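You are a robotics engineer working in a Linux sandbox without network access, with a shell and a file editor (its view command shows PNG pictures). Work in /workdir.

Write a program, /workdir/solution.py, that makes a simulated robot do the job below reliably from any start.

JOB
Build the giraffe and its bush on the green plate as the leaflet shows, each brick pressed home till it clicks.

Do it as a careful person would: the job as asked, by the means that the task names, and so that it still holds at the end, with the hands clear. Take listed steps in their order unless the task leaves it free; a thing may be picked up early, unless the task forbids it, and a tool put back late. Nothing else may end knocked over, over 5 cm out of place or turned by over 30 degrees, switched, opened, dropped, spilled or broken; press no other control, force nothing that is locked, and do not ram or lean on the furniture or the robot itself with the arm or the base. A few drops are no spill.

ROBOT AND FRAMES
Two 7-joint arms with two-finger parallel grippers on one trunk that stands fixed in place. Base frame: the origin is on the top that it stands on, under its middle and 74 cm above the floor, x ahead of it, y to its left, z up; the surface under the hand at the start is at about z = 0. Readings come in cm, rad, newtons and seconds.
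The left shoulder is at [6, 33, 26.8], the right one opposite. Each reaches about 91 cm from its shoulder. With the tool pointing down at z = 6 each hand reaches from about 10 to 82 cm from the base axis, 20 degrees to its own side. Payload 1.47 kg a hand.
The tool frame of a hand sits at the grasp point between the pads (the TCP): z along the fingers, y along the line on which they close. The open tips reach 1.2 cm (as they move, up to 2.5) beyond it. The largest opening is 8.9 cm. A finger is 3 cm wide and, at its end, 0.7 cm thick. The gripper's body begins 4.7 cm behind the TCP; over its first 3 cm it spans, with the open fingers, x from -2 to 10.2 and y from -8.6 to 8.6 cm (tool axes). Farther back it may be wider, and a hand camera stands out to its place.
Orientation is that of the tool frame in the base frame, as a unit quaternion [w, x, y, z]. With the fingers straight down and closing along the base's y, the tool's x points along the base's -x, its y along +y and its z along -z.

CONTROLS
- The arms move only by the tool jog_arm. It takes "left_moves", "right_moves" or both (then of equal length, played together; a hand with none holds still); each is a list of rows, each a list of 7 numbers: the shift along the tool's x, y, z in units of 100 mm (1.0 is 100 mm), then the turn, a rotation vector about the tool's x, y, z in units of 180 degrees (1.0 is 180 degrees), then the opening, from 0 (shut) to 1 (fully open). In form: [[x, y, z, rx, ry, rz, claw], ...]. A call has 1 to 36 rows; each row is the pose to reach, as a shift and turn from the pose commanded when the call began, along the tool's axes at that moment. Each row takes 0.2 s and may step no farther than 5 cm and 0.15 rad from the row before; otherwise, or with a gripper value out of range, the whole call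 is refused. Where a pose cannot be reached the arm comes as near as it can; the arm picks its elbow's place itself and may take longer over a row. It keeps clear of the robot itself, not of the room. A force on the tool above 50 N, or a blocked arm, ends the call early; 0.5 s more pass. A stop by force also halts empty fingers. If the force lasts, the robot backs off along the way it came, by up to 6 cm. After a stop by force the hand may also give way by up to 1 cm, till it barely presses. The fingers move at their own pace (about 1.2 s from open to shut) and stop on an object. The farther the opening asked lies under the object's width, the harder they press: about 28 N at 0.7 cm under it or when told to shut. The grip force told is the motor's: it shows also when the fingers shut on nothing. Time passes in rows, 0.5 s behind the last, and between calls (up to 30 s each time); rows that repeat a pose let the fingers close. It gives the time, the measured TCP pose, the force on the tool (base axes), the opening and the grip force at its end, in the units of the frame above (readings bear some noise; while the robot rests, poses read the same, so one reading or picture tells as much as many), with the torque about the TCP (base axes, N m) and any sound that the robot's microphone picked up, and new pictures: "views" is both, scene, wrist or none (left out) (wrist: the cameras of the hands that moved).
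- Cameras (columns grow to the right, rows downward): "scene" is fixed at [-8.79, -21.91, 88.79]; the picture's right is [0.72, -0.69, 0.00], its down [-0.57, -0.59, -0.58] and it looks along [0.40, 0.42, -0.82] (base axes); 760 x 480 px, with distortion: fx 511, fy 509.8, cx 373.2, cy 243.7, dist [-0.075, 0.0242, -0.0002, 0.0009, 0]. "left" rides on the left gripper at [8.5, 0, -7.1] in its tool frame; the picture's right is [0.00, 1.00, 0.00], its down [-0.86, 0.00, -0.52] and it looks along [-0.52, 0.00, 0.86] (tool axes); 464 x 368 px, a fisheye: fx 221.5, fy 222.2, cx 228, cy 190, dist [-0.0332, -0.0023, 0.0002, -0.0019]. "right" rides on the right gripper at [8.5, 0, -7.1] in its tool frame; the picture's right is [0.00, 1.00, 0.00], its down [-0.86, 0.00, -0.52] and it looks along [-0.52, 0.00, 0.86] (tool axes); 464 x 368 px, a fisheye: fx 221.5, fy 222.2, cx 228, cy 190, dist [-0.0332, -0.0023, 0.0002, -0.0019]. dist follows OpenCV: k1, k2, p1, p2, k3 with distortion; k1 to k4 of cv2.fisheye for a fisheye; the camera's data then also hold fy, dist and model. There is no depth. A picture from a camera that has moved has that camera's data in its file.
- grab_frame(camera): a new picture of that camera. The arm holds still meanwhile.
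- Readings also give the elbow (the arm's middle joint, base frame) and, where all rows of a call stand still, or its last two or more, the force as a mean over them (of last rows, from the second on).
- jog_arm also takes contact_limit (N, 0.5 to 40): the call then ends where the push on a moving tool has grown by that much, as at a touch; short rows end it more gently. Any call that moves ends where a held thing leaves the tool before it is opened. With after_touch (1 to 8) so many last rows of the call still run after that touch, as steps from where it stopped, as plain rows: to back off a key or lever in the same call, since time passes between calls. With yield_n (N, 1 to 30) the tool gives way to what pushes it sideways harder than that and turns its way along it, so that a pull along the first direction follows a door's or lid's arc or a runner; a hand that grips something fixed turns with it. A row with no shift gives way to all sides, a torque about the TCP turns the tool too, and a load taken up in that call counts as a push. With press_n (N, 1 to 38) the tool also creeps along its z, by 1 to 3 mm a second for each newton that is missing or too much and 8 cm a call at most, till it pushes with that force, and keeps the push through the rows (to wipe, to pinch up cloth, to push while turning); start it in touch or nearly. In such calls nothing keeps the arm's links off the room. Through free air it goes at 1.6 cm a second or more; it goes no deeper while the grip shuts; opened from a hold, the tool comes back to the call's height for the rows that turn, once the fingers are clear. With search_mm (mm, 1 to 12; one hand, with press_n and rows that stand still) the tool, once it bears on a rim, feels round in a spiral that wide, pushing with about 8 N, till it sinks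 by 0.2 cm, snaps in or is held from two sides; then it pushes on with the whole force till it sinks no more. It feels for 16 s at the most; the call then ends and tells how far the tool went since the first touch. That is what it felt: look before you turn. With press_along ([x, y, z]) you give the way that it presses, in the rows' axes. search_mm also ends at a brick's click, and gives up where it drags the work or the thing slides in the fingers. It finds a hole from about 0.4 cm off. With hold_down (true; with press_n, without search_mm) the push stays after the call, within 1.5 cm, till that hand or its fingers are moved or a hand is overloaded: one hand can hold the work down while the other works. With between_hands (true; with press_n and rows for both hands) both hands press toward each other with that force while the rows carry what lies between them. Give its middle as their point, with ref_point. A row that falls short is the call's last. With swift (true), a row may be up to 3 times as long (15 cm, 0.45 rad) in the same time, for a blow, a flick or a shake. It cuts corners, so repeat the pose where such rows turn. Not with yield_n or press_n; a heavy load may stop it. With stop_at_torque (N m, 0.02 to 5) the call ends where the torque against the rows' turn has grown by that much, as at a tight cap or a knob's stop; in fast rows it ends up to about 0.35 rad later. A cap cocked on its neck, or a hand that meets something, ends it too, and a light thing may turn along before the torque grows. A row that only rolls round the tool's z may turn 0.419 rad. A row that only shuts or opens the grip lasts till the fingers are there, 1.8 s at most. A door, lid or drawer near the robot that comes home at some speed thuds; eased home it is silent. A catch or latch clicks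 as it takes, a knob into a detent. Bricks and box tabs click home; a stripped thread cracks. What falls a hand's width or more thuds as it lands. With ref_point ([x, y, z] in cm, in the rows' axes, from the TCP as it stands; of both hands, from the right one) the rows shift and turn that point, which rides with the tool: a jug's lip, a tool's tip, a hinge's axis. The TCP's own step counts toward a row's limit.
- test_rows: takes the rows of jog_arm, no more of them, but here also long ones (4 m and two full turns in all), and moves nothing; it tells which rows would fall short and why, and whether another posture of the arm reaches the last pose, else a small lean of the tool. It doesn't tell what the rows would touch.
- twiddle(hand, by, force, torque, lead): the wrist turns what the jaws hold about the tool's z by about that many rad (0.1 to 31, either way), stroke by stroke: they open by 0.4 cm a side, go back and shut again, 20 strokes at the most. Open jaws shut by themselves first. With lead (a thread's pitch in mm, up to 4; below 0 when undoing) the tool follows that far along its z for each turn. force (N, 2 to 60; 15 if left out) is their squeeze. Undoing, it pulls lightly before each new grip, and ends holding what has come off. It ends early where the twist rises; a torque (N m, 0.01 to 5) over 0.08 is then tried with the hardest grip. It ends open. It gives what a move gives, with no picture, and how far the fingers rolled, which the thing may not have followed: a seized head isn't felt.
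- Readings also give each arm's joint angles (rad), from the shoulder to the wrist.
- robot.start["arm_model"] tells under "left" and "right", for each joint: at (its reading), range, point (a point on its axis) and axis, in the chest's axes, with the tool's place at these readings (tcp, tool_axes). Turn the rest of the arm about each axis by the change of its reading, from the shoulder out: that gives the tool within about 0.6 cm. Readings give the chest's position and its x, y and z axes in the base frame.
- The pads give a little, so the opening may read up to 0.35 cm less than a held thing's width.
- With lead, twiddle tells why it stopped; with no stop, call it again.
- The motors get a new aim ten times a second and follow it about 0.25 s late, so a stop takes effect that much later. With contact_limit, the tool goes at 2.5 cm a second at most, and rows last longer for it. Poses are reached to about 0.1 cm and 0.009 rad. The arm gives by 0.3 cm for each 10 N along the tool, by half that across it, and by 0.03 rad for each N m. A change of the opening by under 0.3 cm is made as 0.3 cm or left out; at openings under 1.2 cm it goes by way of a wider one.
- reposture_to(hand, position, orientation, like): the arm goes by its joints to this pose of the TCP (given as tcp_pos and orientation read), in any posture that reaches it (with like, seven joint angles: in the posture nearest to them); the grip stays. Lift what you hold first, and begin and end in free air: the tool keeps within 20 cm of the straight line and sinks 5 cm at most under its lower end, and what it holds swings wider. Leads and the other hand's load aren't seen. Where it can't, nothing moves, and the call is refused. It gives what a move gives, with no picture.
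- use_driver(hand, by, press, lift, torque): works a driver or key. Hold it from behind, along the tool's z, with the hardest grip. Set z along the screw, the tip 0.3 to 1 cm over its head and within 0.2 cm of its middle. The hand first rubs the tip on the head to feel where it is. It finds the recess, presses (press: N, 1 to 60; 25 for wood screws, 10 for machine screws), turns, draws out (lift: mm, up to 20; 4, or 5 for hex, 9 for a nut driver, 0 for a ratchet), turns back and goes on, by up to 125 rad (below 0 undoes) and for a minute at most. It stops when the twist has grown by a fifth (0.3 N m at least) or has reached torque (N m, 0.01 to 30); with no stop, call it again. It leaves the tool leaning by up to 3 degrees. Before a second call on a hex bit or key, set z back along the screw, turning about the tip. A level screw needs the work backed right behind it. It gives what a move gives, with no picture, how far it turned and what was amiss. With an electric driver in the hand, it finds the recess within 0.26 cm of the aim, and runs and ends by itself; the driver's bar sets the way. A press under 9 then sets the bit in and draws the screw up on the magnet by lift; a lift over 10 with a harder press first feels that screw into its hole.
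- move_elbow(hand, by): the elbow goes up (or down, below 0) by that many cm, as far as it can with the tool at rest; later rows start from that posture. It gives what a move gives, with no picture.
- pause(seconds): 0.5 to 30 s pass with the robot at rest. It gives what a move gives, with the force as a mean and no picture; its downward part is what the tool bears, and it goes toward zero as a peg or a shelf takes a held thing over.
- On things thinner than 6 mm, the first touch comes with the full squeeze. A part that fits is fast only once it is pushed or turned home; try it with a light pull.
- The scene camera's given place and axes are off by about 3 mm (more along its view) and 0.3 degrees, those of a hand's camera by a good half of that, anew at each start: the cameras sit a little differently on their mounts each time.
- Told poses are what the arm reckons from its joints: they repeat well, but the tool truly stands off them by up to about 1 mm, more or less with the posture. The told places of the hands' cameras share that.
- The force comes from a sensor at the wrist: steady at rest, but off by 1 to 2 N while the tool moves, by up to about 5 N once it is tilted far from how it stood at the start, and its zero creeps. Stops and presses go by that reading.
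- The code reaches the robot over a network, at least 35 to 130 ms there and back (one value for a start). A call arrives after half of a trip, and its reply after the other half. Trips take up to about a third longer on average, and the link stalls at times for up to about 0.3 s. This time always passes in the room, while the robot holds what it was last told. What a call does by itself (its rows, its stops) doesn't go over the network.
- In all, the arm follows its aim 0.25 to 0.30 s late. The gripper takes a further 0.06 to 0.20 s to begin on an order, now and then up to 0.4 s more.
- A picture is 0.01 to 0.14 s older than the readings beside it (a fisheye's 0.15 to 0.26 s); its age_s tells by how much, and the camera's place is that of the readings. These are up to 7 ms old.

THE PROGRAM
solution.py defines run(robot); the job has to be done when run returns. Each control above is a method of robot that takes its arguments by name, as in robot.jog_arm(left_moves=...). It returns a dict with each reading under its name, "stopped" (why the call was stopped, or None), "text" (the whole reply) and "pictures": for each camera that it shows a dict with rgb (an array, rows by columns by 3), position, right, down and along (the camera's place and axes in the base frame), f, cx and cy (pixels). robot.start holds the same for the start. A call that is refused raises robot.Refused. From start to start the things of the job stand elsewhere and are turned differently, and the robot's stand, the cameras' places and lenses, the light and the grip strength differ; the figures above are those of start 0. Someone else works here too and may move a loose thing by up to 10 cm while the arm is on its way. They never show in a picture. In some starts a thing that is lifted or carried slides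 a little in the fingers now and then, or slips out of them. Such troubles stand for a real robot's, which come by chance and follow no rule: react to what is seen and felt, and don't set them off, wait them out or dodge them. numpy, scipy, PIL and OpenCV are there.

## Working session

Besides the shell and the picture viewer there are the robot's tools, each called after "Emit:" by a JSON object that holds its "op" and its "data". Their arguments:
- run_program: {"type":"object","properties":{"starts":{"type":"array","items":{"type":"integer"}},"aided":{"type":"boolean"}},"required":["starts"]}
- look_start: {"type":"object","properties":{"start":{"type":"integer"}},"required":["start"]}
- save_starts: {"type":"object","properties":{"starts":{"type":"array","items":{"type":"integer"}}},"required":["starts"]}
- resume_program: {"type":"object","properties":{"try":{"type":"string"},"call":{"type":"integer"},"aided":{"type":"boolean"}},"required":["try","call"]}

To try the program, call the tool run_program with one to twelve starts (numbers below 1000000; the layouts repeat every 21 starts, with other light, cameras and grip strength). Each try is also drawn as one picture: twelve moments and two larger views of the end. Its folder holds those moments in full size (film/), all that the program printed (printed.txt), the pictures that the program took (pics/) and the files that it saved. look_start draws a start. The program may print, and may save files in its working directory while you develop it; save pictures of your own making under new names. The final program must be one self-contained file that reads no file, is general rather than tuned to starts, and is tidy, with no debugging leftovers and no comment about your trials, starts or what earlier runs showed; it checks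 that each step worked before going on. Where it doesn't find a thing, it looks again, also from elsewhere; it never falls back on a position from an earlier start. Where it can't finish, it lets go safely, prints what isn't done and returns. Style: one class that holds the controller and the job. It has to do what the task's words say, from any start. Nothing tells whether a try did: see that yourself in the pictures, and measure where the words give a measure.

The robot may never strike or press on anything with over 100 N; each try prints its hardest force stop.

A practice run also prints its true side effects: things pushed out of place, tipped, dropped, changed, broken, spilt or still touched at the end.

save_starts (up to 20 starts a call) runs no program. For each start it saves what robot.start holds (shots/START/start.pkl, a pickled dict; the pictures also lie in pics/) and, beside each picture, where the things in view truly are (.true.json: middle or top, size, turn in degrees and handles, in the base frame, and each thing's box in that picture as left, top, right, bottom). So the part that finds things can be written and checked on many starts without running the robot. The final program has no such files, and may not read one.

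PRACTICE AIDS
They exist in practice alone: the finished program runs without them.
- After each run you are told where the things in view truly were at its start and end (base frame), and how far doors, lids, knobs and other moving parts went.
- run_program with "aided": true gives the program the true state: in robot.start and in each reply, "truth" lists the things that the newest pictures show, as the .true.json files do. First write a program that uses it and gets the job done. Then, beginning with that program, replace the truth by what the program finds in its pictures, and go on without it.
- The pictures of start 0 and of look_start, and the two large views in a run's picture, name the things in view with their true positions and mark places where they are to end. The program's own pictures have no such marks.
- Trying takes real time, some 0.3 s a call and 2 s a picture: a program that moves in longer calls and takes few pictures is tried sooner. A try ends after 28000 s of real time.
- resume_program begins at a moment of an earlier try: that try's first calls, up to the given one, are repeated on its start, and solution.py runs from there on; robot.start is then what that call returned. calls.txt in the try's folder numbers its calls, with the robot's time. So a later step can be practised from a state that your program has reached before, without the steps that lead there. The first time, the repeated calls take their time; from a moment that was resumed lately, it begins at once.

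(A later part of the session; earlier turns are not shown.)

```bash
cd /workdir; cat src/40_motion.py
```

```text
    # ------------------------------------------------------------------ moving

    def tool(self, hand=None):
        return self.told_tool(self.reply, hand or self.hand)

    def attitude(self, heading, pitch=0.0, roll=0.0):
        """Fingers down and the camera's side toward heading; pitch swings the fingers that way, roll to the left."""
        return self.pose(turn=Rotation.from_euler("ZYX", [heading, -pitch, np.pi + roll]).as_rotvec())

    def stance(self, hand, pose):
        """A tool pose as seen from its shoulder: radius, bearing, height, twist of the wrist, pitch, roll."""
        x, y, z = pose[:3, 3] - SHOULDERS[hand]
        bearing = np.arctan2(y, x)
        return np.array([np.hypot(x, y), bearing, z, self.wrap(self.yaw(pose) - bearing),
                         np.arcsin(np.clip(pose[2, 0], -1, 1)), np.arctan2(-pose[2, 1], -pose[2, 2])])

    def stance_pose(self, hand, radius, bearing, height, twist=0.0, pitch=0.0, roll=0.0):
        place = SHOULDERS[hand] + [radius * np.cos(bearing), radius * np.sin(bearing), height]
        return self.pose(place) @ self.attitude(bearing + twist, pitch, roll)

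    def present_stance(self, hand):
        """The hand's stance, with the twist counted the way round that the wrist has turned."""
        stance, wrist = self.stance(hand, self.tool(hand)), SIDES[hand] * self.reply[hand + "_joint angles"][6]
        stance[3] = wrist + self.wrap(stance[3] - wrist)
        return stance

    def sweep(self, hand, stances):
        """Poses, a row apart, that lead through these stances."""
        poses = []
        for a, b in zip(stances, stances[1:]):
            radius, bearing, height, twist, *lean = b - a
            count = int(np.ceil(max(np.linalg.norm([radius, height, bearing * max(a[0], b[0])]) / 3.5,
                                    np.linalg.norm([bearing + twist, *lean]) / 0.125) - 0.02))
            poses += [self.stance_pose(hand, *a + (b - a) * step / count) for step in range(1, count + 1)]
        return poses or [self.stance_pose(hand, *stances[-1])]

    def straight(self, start, goal, step=2.0):
        """Poses, a row apart, along a straight way."""
        shift, turn = self.between(start, goal)
        count = int(max(np.linalg.norm(shift) / step, np.linalg.norm(turn) / 0.1)) + 1
        return [start @ self.pose(shift * row / count, turn * row / count) for row in range(1, count + 1)]

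    def rows(self, hand, poses):
        claw = min(1.0, self.gaps[hand] / FULL_GAP)
        return {hand + "_moves": [[*map(float, np.r_[shift / 10, turn / np.pi]), float(claw)]
                                  for shift, turn in (self.between(self.aims[hand], pose) for pose in poses)]}

    def jog(self, hand, poses, **options):
        """One call that moves through poses, in touch with something or not."""
        self.reply = self.robot.jog_arm(**self.rows(hand, poses), **options)
        self.aims[hand] = self.tool(hand) if self.reply["stopped"] else poses[-1]
        self.clicks += self.reply["text"].count("click")
        self.check_hold()

    def move(self, hand, poses, picture=False, **options):
        """Moves through free air and checks that the hand got there."""
        poses = list(poses) + [poses[-1]] * 2 * picture
        for first in range(0, len(poses), 36):
            part = poses[first:first + 36]
            if picture and first + 36 >= len(poses):
                options["views"] = "wrist"
            self.jog(hand, part, **options)
            shift, turn = self.between(part[-1], self.tool(hand))
            share = 0.25 if np.linalg.norm(shift) < 0.3 and np.linalg.norm(turn) < 0.02 else 1.0
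            self.aims[hand] = part[-1] @ self.pose(share * shift, share * turn)
            if self.reply["stopped"] or np.linalg.norm(shift) > 0.7 or np.linalg.norm(turn) > 0.06:
                raise RuntimeError(f"the {hand} hand did not get through: {self.reply['stopped'] or 'out of reach'}")

    def load(self):
        """The force on the working hand, less what it read in free air."""
        return self.reply[self.hand + "_force"] - self.rest

    def go(self, goal, step=2.0, **options):
        """Moves the working hand straight to goal."""
        self.move(self.hand, self.straight(self.aims[self.hand], goal, step), **options)

    def check_hold(self):
        if self.held and (self.reply[self.hand + "_finger_gap"] < 0.9 or "left the tool" in (self.reply["stopped"] or "")):
            self.held = None
            raise RuntimeError("the brick has slipped out of the fingers")

    def set_gap(self, gap):
        self.gaps[self.hand] = gap
        self.jog(self.hand, [self.aims[self.hand]] * 2)
        return self.reply[self.hand + "_finger_gap"]

    def view(self, hand):
        """What the hand's camera shows now."""
        if hand not in self.reply.get("pictures", {}):
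            self.reply = {**self.reply, **self.robot.grab_frame(camera=hand)}
        return self.make_view(self.reply, hand)

    def obstacles(self, but=None, steps=None):
        """Points on all that a hand has to keep clear of, with the model as it is or after so many steps (-1: none)."""
        things = self.standing(steps) + [(brick.shape, brick.pose) for brick in self.bricks if brick is not but]
        points = [self.carry(pose, shape.skin) for shape, pose in things]
        for foot, radius in ((SHOULDERS["left"], 7.7), (SHOULDERS["right"], 7.7), (np.zeros(3), 6.0)):
            points += [self.ring(foot + [0, 0, z], radius, 48 if z < 6 else 24)[:, :3] for z in range(1, 30, 2)]
        if self.leaflet is not None:
            ridge = [LEAFLET_RIDGE, 0, LEAFLET_HEIGHT]
            profile = np.vstack([np.linspace([-0.5, 0, 0], ridge, 20), np.linspace(ridge, [LEAFLET_DEPTH, 0, 0], 12)])
            across = np.linspace([0, -LEAFLET_WIDTH / 2 - 0.5, 0], [0, LEAFLET_WIDTH / 2 + 0.5, 0], 22)
            points.append(self.carry(self.leaflet, (profile[:, None] + across).reshape(-1, 3)))
        return np.vstack(points)

    def hand_boxes(self, gap, load=None):
        """The gripper's boxes, its body with a margin, and a box round the brick that it carries."""
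        boxes = self.gripper_boxes(gap)
        boxes[8:] += [[-0.4] * 3, [0.4] * 3]
        if load is not None:
            corners = self.carry(load.pose, load.shape.corners)
            boxes = np.vstack([boxes, [[corners.min(0), corners.max(0)]]])
        return boxes

    def clearance(self, poses, boxes, points):
        """How near the hand comes, at any of these poses, to the points or the table."""
        least, corners = 3.0, self.box_corners(boxes).reshape(-1, 3)
        low, high = corners.min(0) - least, corners.max(0) + least
        for pose in poses:
            local = self.within(pose, points)
            local = local[((local > low) & (local < high)).all(1)][:, None]
            apart = np.linalg.norm(np.maximum(np.maximum(boxes[:, 0] - local, local - boxes[:, 1]), 0), axis=2)
            least = min(apart.min(initial=least), self.carry(pose, corners)[:, 2].min())
            if least <= 0:
                break
        return least

    def reaches(self, hand, poses):
        """Whether the arm can follow these poses from where it is."""
        return "fall short" not in self.robot.test_rows(**self.rows(hand, poses))["text"]

    def route(self, hand, goal, inner, outer):
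        """The lowest free way to goal that swings round the shoulder between two radii; None if there is none."""
        start, end = self.present_stance(hand), self.stance(hand, goal)
        points = self.obstacles()
        boxes = self.hand_boxes(max(self.gaps[hand], self.reply[hand + "_finger_gap"]), self.held)
        at_start, at_goal = (self.clearance([pose], boxes, points) for pose in (self.tool(hand), goal))
        shift, turn = map(np.linalg.norm, self.between(self.tool(hand), goal))
        ways = [[start, end]] if shift < 3 and turn < 0.7 else []
        lowest = max(start[2], end[2])
        if np.linalg.norm(self.tool(hand)[:2, 3] - goal[:2, 3]) > 8:
            lowest = max(lowest, max(place[2, 3] + shape.top for shape, place in self.model()) + 4.5)
        for height in np.r_[np.arange(lowest, 33, 3.5), 37.0]:
            ways.append([start, *([np.clip(radius, inner, outer), bearing, height, twist, 0, 0]
                                  for radius, bearing, _, twist, *_ in (start, end)), end])
        for way in ways if at_goal > 0 else []:
            poses = self.sweep(hand, np.array(way))
            if self.clearance(poses, boxes, points) >= max(0.05, min(1.5, at_start - 0.2, at_goal - 0.2)):
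                return poses[:-1] + [goal]
        return None

    def follow(self, hand, poses, then=(), picture=True):
        """Follows a way stretch by stretch, with the elbow kept up; False where the arm would fall short."""
        stops = [*range(len(poses) - 6, 0, -14)][::-1] + [len(poses)]
        for first, last in zip([0] + stops, stops):
            if abs(self.reply[hand + "_joint angles"][2]) > 0.3:
                self.reply = self.robot.move_elbow(hand=hand, by=30)
                self.check_hold()
            final = last == len(poses)
            if not self.reaches(hand, poses[first:last] + list(then) * final):
                return False
            self.move(hand, poses[first:last], picture and final)
        return True

    def travel(self, hand, goal, then=(), picture=True):
        """Takes a hand to goal; False if it finds no way there, or could not go on from there to then."""
        self.use(hand)
        for inner, outer in ((24, 58), (18, 66), (34, 34)):
            way = self.route(hand, goal, inner, outer)
            if way and self.follow(hand, way, then, picture):
                return True
            if way and np.linalg.norm(self.between(self.tool(hand), goal)[0]) < 22 and inner == 24:
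                break
        return False

    def hover(self, hand, pose, height, picture=True):
        """Takes a hand over a pose that it is to go down to; notes the pose if it is beyond reach."""
        arrived = self.travel(hand, self.raised(pose, height), [pose], picture)
        if not arrived:
            self.failed.append((hand, pose))
        return arrived

    def parking(self, hand):
        return self.stance_pose(hand, 42, 1.45 * SIDES[hand], 37)

    def park(self):
        if not self.travel(self.hand, self.parking(self.hand), picture=False):
            raise RuntimeError(f"the {self.hand} hand finds no way aside")

    def use(self, hand):
        """Makes this the hand at work, with the other one out of its way."""
        if hand != self.hand:
            self.park()
        self.hand = hand
```

```bash
cd /workdir; cat src/50_plan.py
```

```text
    # ---------------------------------------------------------------- planning

    def grasp_pose(self, brick, heading, pitch=0.0, shift=0.0, low=0.62):
        """The tool pose with the pads on a brick, shifted along heading, their lowest corner that far over its foot."""
        frame = self.pose(turn=[0, 0, heading])
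        points = self.within(frame, self.carry(brick.pose, brick.shape.outline))
        least, most = points.min(0), points.max(0)
        height = max(least[2], most[2] - 3.9) + low + 0.7 * np.cos(pitch) + PAD * abs(np.sin(pitch))
        middle = self.carry(frame, [(least[0] + most[0]) / 2 + shift, (least[1] + most[1]) / 2, height])
        return self.pose(middle) @ self.attitude(heading, pitch) @ self.pose([0, 0, 0.7 - self.reach(brick.shape)])

    def reach(self, shape):
        """How far the finger tips reach beyond the TCP with such a brick between them."""
        return self.tip(2 * shape.half.min())

    def bites(self, shape, hold):
        """Whether both pads meet a brick, held like that, where it is widest."""
        own = self.carry(hold, shape.skin)
        on_pad = (np.abs(own[:, 0]) < 1.2) & (own[:, 2] < self.reach(shape) - 0.3)
        slack = 0.3 if shape.kind.form == "box" or shape is not shape.kind and shape.kind.form == "slope" else 0.06
        return on_pad.sum() > 3 and np.ptp(own[on_pad, 1]) > np.ptp(own[:, 1]) - slack

    def landing(self, shape, hold):
        """How to set down a brick that is held like that.

        Gives the fingers' pitch, how far the brick is then from being on its feet, and how far it
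        has to drop. A brick that would only tip back is set down as it lay.
        """
        ups = np.vstack([shape.ups, [0, 0, 1]]) @ hold[:3, :3].T
        pitches = np.clip(np.arctan2(ups[:, 0], -ups[:, 2]), *PITCH_RANGE)
        leans = np.arccos(np.minimum(1, ups[:, 0] * np.sin(pitches) - ups[:, 2] * np.cos(pitches)))
        leans += np.r_[3.0 * (leans[:-1] > 0.95 * np.arctan(shape.kind.half[0])), 2.0]
        pitch = pitches[leans.argmin()]
        foot = (self.carry(hold, shape.outline) @ [np.sin(pitch), 0, -np.cos(pitch)]).min()
        return pitch, leans.min(), max(0.0, foot + self.reach(shape) * np.cos(pitch) + PAD * abs(np.sin(pitch)) + 0.15)

    def square_headings(self, brick, rough=False):
        """The headings at which the pads lie flat on a brick's sides; rough: any that hold it, and fewer round a round one."""
        shape = brick.shape
        count = 24 if shape.name == "1x1 round" and not rough else max(2, shape.twins)
        if rough and (shape is not shape.kind or shape.form != "slope"):
            count = 12 if shape.form == "round" else 4
        return self.yaw(brick.pose) + np.arange(count) * 2 * np.pi / count

    def strain(self, hand, pose):
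        """What a pose costs the arm; infinite where it is plainly out of reach or would flip the wrist."""
        _, bearing, _, twist = self.stance(hand, pose)[:4]
        wrist, other = self.carry(pose, [0, 0, -27])[:2], SHOULDERS[hand][:2] * [1, -1]
        reach, outward = np.linalg.norm(wrist - SHOULDERS[hand][:2]), pose[:2, 2] @ [np.cos(bearing), np.sin(bearing)]
        across = min(np.linalg.norm(pose[:2, 3] - other), np.linalg.norm(wrist - other))
        if abs(twist) > MAX_TWIST or abs(bearing) > 1.75 or not 19 < reach < 67 or across < 19 or outward > 0.4:
            return np.inf
        for which, failed in self.failed:
            if which == hand and np.abs(pose - failed)[:3, 3].max() < 0.8 and np.abs(pose - failed)[:3, :3].max() < 0.14:
                return np.inf
        return (0.6 * abs(twist) + 8 * max(0, abs(twist) - 2.5) + 1.5 * max(0, 22.5 - reach) + 0.4 * max(0, reach - 52)
                + 0.5 * max(0, 26 - across) + 1.5 * max(0, 8 - np.linalg.norm(wrist)))

    def effort(self, hand, pose):
        """What it costs to bring a hand to a pose."""
        if hand != self.hand:
            return 22.0
        start, end = self.present_stance(hand), self.stance(hand, pose)
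        apart = np.hypot(*(self.tool()[:2, 3] - pose[:2, 3]))
        return 0.05 * apart + 0.6 * abs(end[3] - start[3]) + 3 * (apart > 3 or abs(end[3] - start[3]) > 0.3)

    def grasp(self, hand, brick, pose, points, cost=0.0):
        """The grasp of a brick from that tool pose, with its cost; None if the hand has no room for it."""
        cost += self.strain(hand, pose)
        if cost == np.inf or self.clearance([pose], self.hand_boxes(2 * brick.shape.half.min()), points) < 0.1:
            return None
        hold = np.linalg.inv(pose) @ brick.pose
        own = self.carry(hold, brick.shape.skin)
        span = 2 * np.abs(own[np.abs(own[:, 0]) < 2.2, 1]).max()
        for slack, tightness in ((1.5, 0), (1.0, 1), (0.6, 3)):
            way, gap = [pose, self.raised(pose, 1.5), self.raised(pose, 4)], span + slack
            room = self.clearance(way, self.hand_boxes(gap), points) if gap < FULL_GAP else 0
            if room > 0.15:
                cost += tightness + self.effort(hand, pose) + 6 * max(0, 0.6 - room)
                return Record(hand=hand, brick=brick, pose=pose, hold=hold, gap=gap, cost=cost, seat=None, slide=None)
        return None

    def support(self, slot):
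        """The middle of the studs that bear a slot's brick, on the plate."""
        studs = np.vstack([self.carry(place, shape.studs) for shape, place in self.model()])
        local = self.within(slot.place, studs)
        return studs[(np.abs(local[:, :2]) < slot.shape.half).all(1) & (np.abs(local[:, 2]) < 1)].mean(0)

    def seats(self, hand, slot, hold):
        """The costs and tool poses that bring a brick held like that into a slot, the best first."""
        points, boxes = self.obstacles(), self.hand_boxes(2 * slot.shape.half[1] + 0.7)
        seats, support = [], self.carry(self.plate, self.support(slot))
        for twin in range(slot.shape.twins):
            place = self.spun(slot.place, twin * 2 * np.pi / slot.shape.twins)
            seat = self.plate @ place @ np.linalg.inv(hold)
            cost = self.strain(hand, seat) + 3 * np.hypot(*(seat[:3, 3] - support)[:2])
            if slot.shape.name == "1x1 round" and self.clearance([seat], self.hand_boxes(2 * slot.shape.half[1]), points) < 0.15:
                continue
            if cost < np.inf and self.clearance([self.raised(seat, z) for z in (0.3, 2, PLACE_HOVER)], boxes, points) > 0.2:
                turn = abs(self.stance(hand, seat)[3] - self.present_stance(hand)[3])
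                seats.append(Record(cost=cost + 0.3 * turn, tool=seat, place=place))
        return sorted(seats, key=lambda seat: seat.cost)

    def direct_grasps(self, slot, bricks):
        """The grasps from which a brick can go straight into the slot."""
        for hand, brick in product(SIDES, [brick for brick in bricks if brick.shape is slot.shape]):
            points, shifts = self.obstacles(but=brick), (0, -0.8, 0.8) if slot.shape.name in ("1x1 round", "2x3") else [0]
            for heading, shift in product(self.square_headings(brick), shifts):
                grasp = self.grasp(hand, brick, self.grasp_pose(brick, heading, shift=shift), points)
                if grasp and len(brick.shape.studs) == 1:
                    grasp.hold = self.spun(grasp.hold, heading - self.yaw(brick.pose))
                for seat in self.seats(hand, slot, grasp.hold) if grasp else []:
                    yield Record(**{**vars(grasp), "cost": grasp.cost + seat.cost, "seat": seat.tool})

    def leaning_poses(self, brick, heading):
        """Costs and tool poses, the best first, in which the pads hold a brick from that heading."""
        shape, found = brick.shape, []
        for (pitch, shift), low in product(LEANS, [0.3] if shape is shape.kind else [0.2, 0.7, 1.2]):
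            pose = self.grasp_pose(brick, heading, pitch, shift, low if pitch or shape is not shape.kind else 0.62)
            hold = np.linalg.inv(pose) @ brick.pose
            if self.bites(shape, hold):
                _, lean, drop = self.landing(shape, hold)
                found.append((5 * abs(pitch) + 1.5 * abs(shift) + (16 * lean + 5 * drop) / shape.kind.half[1], pose))
        return sorted(found, key=lambda entry: entry[0])

    def rough_grasps(self, bricks, steps=None):
        """The grasps, also leaning or askew, that serve to set a brick down somewhere handier."""
        for brick, hand in product(bricks, sorted(SIDES, key=lambda hand: hand != self.hand)):
            radius, bearing = self.stance(hand, brick.pose)[:2]
            if radius > 72:
                continue
            square = self.square_headings(brick, rough=True)
            askew = bearing + np.array(ASKEW) if brick.shape is brick.shape.kind else []
            points = self.obstacles(brick, steps)
            for heading in [*square, *askew]:
                off = 0 if brick.shape.form == "round" else min(self.wrap(heading - square), key=abs)
                grasps = (self.grasp(hand, brick, pose, points, 16 + cost + 9 * abs(off) + 10 * (abs(off) > 0.65))
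                          for cost, pose in (self.leaning_poses(brick, heading) if abs(off) < 0.8 else []))
                for grasp in islice(filter(None, grasps), 3):
                    grasp.hold = self.spun(grasp.hold, off)
                    yield grasp

    def room(self, shape, pose, points):
        """The level distance from a shape's footprint to the nearest of these points that is near the table."""
        local = self.within(pose, points[points[:, 2] < 3.5])
        return np.linalg.norm(np.maximum(np.abs(local[:, :2]) - shape.half, 0), axis=1).min()

    def is_inside(self, place, margin=0.0):
        """Whether a place lies among those where things were found, so that there is table."""
        return cv2.pointPolygonTest(cv2.convexHull(np.float32(self.table)), tuple(map(float, place[:2])), True) > -margin

    def drags(self, spots, slide, points, beyond):
        """The ways, the handiest first, to put the shut finger tips on one of these spots and slide it.

        The hand has to clear points at the start, and beyond at the end.
        """
        boxes, found = self.hand_boxes(0.0), []
        for hand, spot, (twist, pitch, roll) in product(SIDES, spots, DRAG_LEANS):
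            bearing, edge = self.stance(hand, self.pose(spot))[1], [-1.4 * np.sign(pitch), 0.7 * np.sign(roll), self.tip(0)]
            pose = self.pose(spot) @ self.attitude(bearing + twist, pitch, roll) @ self.pose(np.negative(edge))
            cost = max(self.strain(hand, pose), self.strain(hand, slide @ pose)) + 22 * (hand != self.hand)
            if cost < np.inf and min(self.clearance([self.raised(pose, 0.5)], boxes, points),
                                     self.clearance([self.raised(slide @ pose, 0.5)], boxes, beyond)) > 0.2:
                cost += 4 * abs(pitch) + 4 * abs(roll) + 3 * np.linalg.norm(spot - np.mean(spots, axis=0)) / (1 + np.ptp(spots[:, :2], axis=0).max())
                found.append(Record(hand=hand, pose=pose, gap=0.0, cost=cost, seat=None, slide=slide))
        return sorted(found, key=lambda drag: drag.cost)

    def brick_drags(self, bricks):
        """For each brick, the best way to slide it over free table to where it is easier to take."""
        for brick in (brick for brick in bricks if self.carry(brick.pose, brick.shape.outline)[:, 2].min() < 0.3):
            shape, points, slides = brick.shape, self.obstacles(but=brick), []

            def ease(pose):
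                return min(self.room(shape, pose, points), 2.0) + min(17, *(self.stance(hand, pose)[0] for hand in SIDES))

            for length, angle in product((3, 4.5, 6, 7.5, 9), np.arange(24) * np.pi / 12):
                way = [self.pose(share * length * np.array([np.cos(angle), np.sin(angle), 0])) for share in (0.4, 0.7, 1)]
                if (self.is_inside((way[-1] @ brick.pose)[:3, 3], 2.0) and self.is_on_table(way[-1] @ brick.pose)
                        and all(self.room(shape, slide @ brick.pose, points) > 0.1 for slide in way)):
                    slides.append((ease(way[-1] @ brick.pose) - ease(brick.pose) - 0.15 * length, way[-1]))
            spots = self.carry(brick.pose, [shape.studs.mean(0), *shape.studs] if shape is shape.kind else [[0, 0, shape.top]])
            for gain, slide in sorted(slides, key=lambda entry: -entry[0])[:4]:
                drags = self.drags(spots, slide, points, points) if gain > 0.5 else []
                if drags:
                    yield Record(**vars(drags[0]), brick=brick)
                    break

    def plan_move(self, bricks):
        """The best way to move one of these bricks somewhere handier or, failing that, one of their neighbours."""
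        neighbours = [other for other in self.bricks if all(other is not brick for brick in bricks)
                      and any(np.linalg.norm(other.pose[:3, 3] - brick.pose[:3, 3]) < 9 for brick in bricks)]
        for moves in (self.rough_grasps(bricks), self.brick_drags(bricks), self.rough_grasps(neighbours)):
            move = min(moves, default=None, key=lambda move: move.cost)
            if move:
                return move
        return None

    def plan_grasp(self, slot, bricks, detours):
        """How to get one of these bricks: directly, or by way of a better place."""
        direct = min(self.direct_grasps(slot, bricks), default=None, key=lambda grasp: grasp.cost)
        if direct is None:
            return self.plan_move(bricks)
        rough = self.rough_grasps(bricks) if direct.cost > 16 + 10 * detours else []
        return min(direct, *rough, direct, key=lambda grasp: grasp.cost + 10 * detours * (grasp.seat is None))

    def free_spots(self):
        """Tool poses that set the held brick down with room round it, the handiest first."""
        points, shape = self.obstacles(steps=len(self.slots)), self.held.shape
        size, spots = np.linalg.norm(shape.kind.half) + 1.5 * (shape is not shape.kind), []
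        for place in product(np.arange(8, 50, 1.5), np.arange(-60, 60, 1.5)):
            if self.is_inside(place, 1.0):
                apart = np.linalg.norm(points[:, :2] - place, axis=1) - size
                room = (apart - np.clip(points[:, 2] - 2, 0, 6)).min()
                radius = min(np.linalg.norm(place - shoulder[:2]) for shoulder in SHOULDERS.values())
                if room > 0.5 and radius > 21:
                    spots.append((0.06 * np.linalg.norm(place - self.tool()[:2, 3]) + 2 * max(0, 3 - room)
                                  + 0.5 * max(0, 25 - radius), place))
        pitch, _, drop = self.landing(shape, self.held.pose)
        boxes = self.hand_boxes(self.reply[self.hand + "_finger_gap"] + 1.5)
        for (_, place), twist in product(sorted(spots)[:80], (0, 0.8, -0.8, 1.6, -1.6, 2.3, -2.3)):
            tool = self.attitude(self.stance(self.hand, self.pose([*place, 0]))[1] + twist, pitch)
            outline = self.carry(tool @ self.held.pose, shape.outline)
            tool[:3, 3] = [*place - outline[:, :2].mean(0), 0.05 + drop - outline[:, 2].min()]
            if self.strain(self.hand, tool) < 6 and self.clearance([self.raised(tool, 0.4)], boxes, points) > 0.4:
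                yield tool

    def is_handy(self, spot):
        """Whether the held brick, set down from there, can be taken on easily: to its slot, or to be stood up."""
        pose, slot = spot @ self.held.pose, self.slots[len(self.built)]
        brick = Record(shape=self.held.shape, pose=self.flat(pose))
        if brick.shape is slot.shape:
            grasps, limit = self.direct_grasps(slot, [brick]), 10
        elif brick.shape is not brick.shape.kind and pose[2, 2] > 0.9:
            grasps, limit = self.rough_grasps([brick]), 33
        else:
            return True
        return any(grasp.cost - self.effort(grasp.hand, grasp.pose) < limit for grasp in grasps)
```

```bash
cd /workdir; sed -n 1,290p src/60_job.py
```

```text
    # ----------------------------------------------------------------- looking

    def look(self):
        """Takes in the working hand's picture; gives the model's fit in it, or None."""
        view = self.view(self.hand)
        scene = self.without(view, [(self.held.shape, view.tool @ self.held.pose)] if self.held else [])
        fit = self.find_model(scene)
        if fit and (self.plate is None or self.range(view, fit.pose) < 1.5 * view.eye[2, 3] + 4):
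            self.plate = self.flat(fit.pose)
        if not self.held:
            self.note_bricks(scene)
        return fit

    def survey(self):
        """Looks over the whole table with both hands, from elsewhere than last time, and finds all things anew."""
        replies, radius = [], SURVEY_RADII[self.surveys % len(SURVEY_RADII)]
        self.surveys += 1
        for hand in sorted(SIDES, key=lambda hand: SIDES[hand] * self.tool(hand)[1, 3]):
            self.gaps[hand] = FULL_GAP
            stance = self.present_stance(hand)
            for bearing in (-1.0, -0.4, 0.3, 1.0):
                goal = np.array([radius, bearing * SIDES[hand], SURVEY_HEIGHT, 0, 0, 0])
                risen = np.r_[stance[:2], max(stance[2], SURVEY_HEIGHT), stance[3:]]
                self.move(hand, self.sweep(hand, [stance, risen, goal]), picture=True)
                replies.append((hand, self.reply))
                stance = self.present_stance(hand)
            self.move(hand, self.straight(self.tool(hand), self.parking(hand), 3.5))
            if hand not in self.table_tints:
                self.calibrate(hand, [reply for _, reply in replies[-4:]])
        views = [self.make_view(reply, hand) for hand, reply in replies]
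        self.bricks, self.visited, self.leaflet = [], [], self.find_leaflet(views)
        fits = [(fit.score - 0.01 * self.range(view, fit.pose), fit.pose)
                for view, fit in zip(views, map(self.find_model, views)) if fit]
        if not fits or self.leaflet is None:
            raise RuntimeError("the plate or the leaflet is not to be seen")
        self.plate = self.flat(max(fits, key=lambda fit: fit[0])[1])
        if not self.built:
            self.plate = max(self.plate, self.spun(self.plate, np.pi), key=lambda plate: min(
                np.linalg.norm(self.carry(plate, [3.2, 1.6, 0]) - shoulder) for shoulder in SHOULDERS.values()))
        self.hand = min(SIDES, key=lambda hand: np.linalg.norm(self.plate[:3, 3] - SHOULDERS[hand]))
        for view in views:
            self.note_bricks(view)
        places = [brick.pose[:2, 3] for brick in self.bricks if brick.seen > 1]
        self.table = np.vstack([self.table, *places, self.carry(self.plate, self.shapes["plate"].corners)[:, :2]])

    def look_at(self, place, heights):
        """Looks at a place from the first of these heights over it to which a hand finds a way; gives the model's fit."""
        hands = sorted(SIDES, key=lambda hand: np.linalg.norm(place - SHOULDERS[hand]) - 15 * (hand == self.hand))
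        for hand, height, twist in product([self.hand] if self.held else hands, heights, (0, 1.2, -1.2, 2.3, -2.3)):
            radius, bearing = self.stance(hand, self.pose(place))[:2]
            goal = self.stance_pose(hand, np.clip(radius, 22, 62), bearing, min(place[2] + height, 36), twist)
            if self.strain(hand, goal) < np.inf and self.travel(hand, goal):
                return self.look()
        return None

    def look_for_model(self):
        """Finds the model in the hand's picture or, failing that, from high above."""
        if self.look() is None and self.look_at(self.plate[:3, 3], (SURVEY_HEIGHT,)) is None:
            self.leaflet = None
            raise RuntimeError("the plate is not where it was")

    def search(self, kind):
        """Looks, pausing after each look, wherever a missing brick may be: where it fell, round the model, everywhere."""
        for _ in range(2):
            if kind in self.upset:
                around = self.ring(self.plate[:3, 3], 10, 4)[:, :3]
                for place in [self.upset[kind], *around]:
                    self.look_at(place, (24, 30, 35))
                    yield True
            self.upset.setdefault(kind, self.plate[:3, 3])
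            self.survey()
            yield True

    def find_bricks(self, colour, shape, count=1):
        """The loose bricks of a kind, the surest first; while there are too few, looks closer and then farther."""
        search = self.search((colour, shape.name))
        while True:
            alike = sorted((brick for brick in self.bricks if brick.colour == colour),
                           key=lambda brick: -brick.merit - 9 * brick.trusted)
            doubtful = [brick for brick in alike if (brick.range > 26 or brick.trusted and brick.seen < 2)
                        and all(np.linalg.norm(brick.pose[:3, 3] - place) > 2 for place in self.visited)]
            fitting = [brick for brick in alike if brick.shape.kind is shape
                       and (brick.seen > 1 if brick.trusted else all(brick is not other for other in doubtful))]
            if len(fitting) >= count:
                return fitting
            if (colour, shape.name) in self.upset:
                doubtful = [brick for brick in doubtful if not brick.trusted or brick.seen < 2]
            if doubtful and len(self.visited) < 20:
                brick = min(doubtful, key=lambda brick: brick.merit - (brick.shape.kind is shape))
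                self.visited.append(brick.pose[:3, 3])
                self.look_at(brick.pose[:3, 3], (30,) if brick.trusted and brick.seen < 2 else (12, 20, 30))
            elif not next(search, False):
                return fitting

    def fit_held(self, view):
        """Measures where between the pads the brick sits, and how far it has slid down in them.

        A picture that shows it less well than an earlier one changes nothing.
        """
        held, fits = self.held, []
        turn = self.pose(-held.pose[:3, 3]) @ held.pose
        spread = [0.2, 0.03, 2e-3, 1e-3, 1e-3, 0.1 if held.shape.name == "2x2 round" else 1e-3]
        for slid in (0,) if held.felt else (0, 0.25, 0.5, 0.75):
            fit = self.fit(view, view.tool @ self.pose(held.pose[:3, 3] + [0, 0, slid]),
                           lambda pose: self.visible_edges(view, pose, [(held.shape, turn)], [], view.clear), spread)
            pose = np.linalg.inv(view.tool) @ fit.pose @ turn
            fits.append((fit.score + 0.06 * (slid == 0) - 0.4 * abs(pose[0, 3] - held.pose[0, 3]), pose))
        score, pose = max(fits, key=lambda fit: fit[0])
        if score > held.score - 0.1:
            held.score, held.pose = max(score, held.score), pose
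        if score < (0.15 if held.score > 0.45 else 0.33) or held.pose[2, 3] > self.reach(held.shape) + LAYER - 0.45:
            raise RuntimeError("the brick has slid in the fingers")

    # ------------------------------------------------------ taking and placing

    def approach(self, plan):
        """Brings a hand over the move that plan gives, till a picture from near by confirms it; gives it, or None."""
        confirmed = 0
        for _ in range(20):
            move = plan()
            if move is None:
                break
            self.use(move.hand)
            self.gaps[self.hand] = move.gap
            shift, turn = map(np.linalg.norm, self.between(self.tool(), self.raised(move.pose, PICK_HOVER)))
            fresh = move.brick.clock >= self.reply["clock"]
            confirmed += fresh and move.brick.range < 25
            if fresh and shift < 2.5 and turn < 0.3:
                return move
            if self.hover(self.hand, move.pose, PICK_HOVER):
                if fresh and confirmed > 2 and shift < 12:
                    return move
                self.look()
                if move.brick.clock < self.reply["clock"] and any(brick is move.brick for brick in self.bricks):
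                    self.failed.append((self.hand, move.pose))
                    move.brick.seen = 1
        return None

    def relocate(self, move):
        """Carries or slides a brick to somewhere handier."""
        if move.slide is None:
            self.take(move)
            self.set_down()
        else:
            self.handled, self.visited = (move.brick.colour, move.brick.shape.name), []
            self.drag(move)
            move.brick.pose = move.slide @ move.brick.pose
            self.forget([move.brick])
            self.upset[self.handled] = move.brick.pose[:3, 3]
            self.look()

    def fetch(self, slot):
        """Gets a brick for the slot into a hand, held so that it can go there."""
        for detours in range(8):
            self.gather()
            move = self.approach(lambda: self.plan_grasp(slot, self.find_bricks(slot.colour, slot.shape), detours))
            if move is None:
                break
            if move.seat is not None:
                self.take(move)
                return
            self.relocate(move)
        self.failed = []
        raise RuntimeError(f"no {slot.colour} {slot.shape.name} brick is to be found or got at")

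    def off_their_feet(self, colour, shape):
        """Those of the bricks of a kind that are still needed which do not stand upright on the table."""
        count = sum(slot.colour == colour and slot.shape is shape for slot in self.slots[len(self.built):])
        return [brick for brick in self.find_bricks(colour, shape, count)[:count] if brick.shape is not shape]

    def gather(self):
        """Finds the bricks that may have fallen and stands them on their feet again."""
        for colour, name in list(self.upset):
            fallen = []

            def plan():
                fallen[:] = self.off_their_feet(colour, self.shapes[name])
                return self.plan_move(fallen)

            for move in islice(iter(lambda: self.approach(plan), None), 8):
                self.relocate(move)
            if not fallen:
                del self.upset[colour, name]
        doubted = [brick for brick in self.bricks if not brick.trusted and all(brick.colour != kind[0] for kind in self.upset)]
        for brick in doubted:
            brick.trusted, brick.seen, brick.clock = True, 2 if brick.merit > 1.7 else 1, -1
        self.forget([brick for brick in doubted if brick.shape is not brick.shape.kind])

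    def hemmed_in(self):
        """The loose bricks that the growing model will put out of reach before their turn comes."""
        for brick in self.bricks:
            turn = max((step for step, slot in enumerate(self.slots)
                        if slot.colour == brick.colour and slot.shape is brick.shape), default=0)
            if turn > len(self.built) and brick.trusted and brick.seen > 1 and np.linalg.norm((brick.pose - self.plate)[:3, 3]) < 17:
                if len(list(islice(self.rough_grasps([brick], turn), 5))) < 5:
                    yield brick

    def clear_site(self):
        """Moves such bricks away while there is room to take them."""
        def plan():
            return min(self.rough_grasps(list(self.hemmed_in())), default=None, key=lambda grasp: grasp.cost)

        for move in islice(iter(lambda: self.approach(plan), None), 3):
            self.relocate(move)

    def take(self, grasp):
        """Goes down to a brick, grips it and lifts it."""
        brick, self.handled = grasp.brick, (grasp.brick.colour, grasp.brick.shape.name)
        self.visited = []
        self.failed.append((self.hand, grasp.pose))
        self.go(self.raised(grasp.pose, 2.4), 1.5)
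        self.go(grasp.pose, 0.5, contact_limit=8)
        self.forget([brick])
        gap, width = self.set_gap(0), 2 * brick.shape.half.min()
        if gap < width - 0.45 or (gap > width + 0.12 and grasp.seat is not None):
            self.set_gap(grasp.gap)
            raise RuntimeError("the fingers did not close on the brick's sides")
        hold = np.linalg.inv(self.tool()) @ grasp.pose @ grasp.hold
        if grasp.seat is not None:
            hold = self.pose([hold[0, 3], 0, hold[2, 3]], Rotation.from_matrix(grasp.hold[:3, :3]).as_rotvec())
        self.held = Record(colour=brick.colour, shape=brick.shape, pose=hold, origin=grasp.pose, score=0, felt=False)
        self.go(self.raised(self.tool(), PICK_HOVER))
        self.failed.pop()

    def let_go(self, gap, rise=PICK_HOVER):
        """Opens the fingers and rises, ending with a picture."""
        self.held = None
        self.set_gap(min(gap, FULL_GAP))
        self.go(self.raised(self.tool(), rise), 1.5, picture=True)

    def set_down(self):
        """Puts the held brick on a free spot or, failing that, back where it was."""
        held, gap, spots = self.held, self.reply[self.hand + "_finger_gap"], list(islice(self.free_spots(), 40))
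        for spot in chain(islice(filter(self.is_handy, spots), 6), spots[:12], [held.origin]):
            if self.hover(self.hand, spot, PICK_HOVER, picture=False):
                self.go(self.raised(spot, 1.4))
                self.jog(self.hand, self.straight(self.tool(), self.raised(spot, -0.4), 0.15), contact_limit=4)
                pose = self.flat(spot @ held.pose)
                if (held.colour, held.shape.name) in self.upset:
                    self.upset[held.colour, held.shape.name] = pose[:3, 3]
                else:
                    self.bricks.append(Record(colour=held.colour, shape=held.shape, pose=pose, merit=0, seen=2,
                                              trusted=True, range=99, clock=-1))
                self.let_go(gap + 1.5)
                self.look()
                return
        raise RuntimeError("there is no free spot to set the brick down")

    def drag(self, move):
        """Slides a thing over the table, with the shut finger tips pressed on it."""
        self.failed.append((self.hand, move.pose))
        self.go(self.raised(move.pose, 2.4), 1.5)
        self.go(self.raised(move.pose, 0.5), 0.5, contact_limit=6)
        start, push = self.tool(), DRAG_FORCE + self.reply[self.hand + "_force"][2]
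        self.jog(self.hand, [start] * 6 + self.straight(start, move.slide @ start, 0.7),
                 press_n=float(np.clip(push, 2, 12)), press_along=[*map(float, -start[2, :3])])
        self.aims[self.hand] = self.tool()
        self.go(self.raised(self.tool(), 1.5), 0.75)
        self.let_go(4.0, PICK_HOVER - 1.5)

    def aim(self, place):
        """The tool pose that seats the held brick at a place on the plate, from one picture of both."""
        self.fit_held(self.view(self.hand))
        fit = self.look()
        if fit is None:
            return None
        target = self.pose(self.carry(fit.pose, place[:3, 3]), [0, 0, self.yaw(fit.pose @ place)])
        return target @ np.linalg.inv(self.pose(HELD_OFFSET) @ self.held.pose)

    def hover_over(self, slot):
        """Brings the held brick over its slot, wherever the plate is now; gives the place and the seat."""
        for _ in range(5):
            seat = next((seat for seat in self.seats(self.hand, slot, self.held.pose)
                         if self.hover(self.hand, seat.tool, PLACE_HOVER)), None)
            if seat is None:
                raise RuntimeError("the brick cannot go to its place as it is held")
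            tool = self.aim(seat.place)
            if tool is None:
                if self.look_at(self.plate[:3, 3], (SURVEY_HEIGHT,)) is None:
                    self.leaflet = None
                    break
            elif np.linalg.norm(tool[:3, 3] - seat.tool[:3, 3]) < 1.2:
                return seat.place, tool
        raise RuntimeError("the plate is not where it was")

    def aside(self, slot):
        """A small shift away from the bricks that stand beside a slot."""
        away = np.zeros(3)
        for other in self.built:
```

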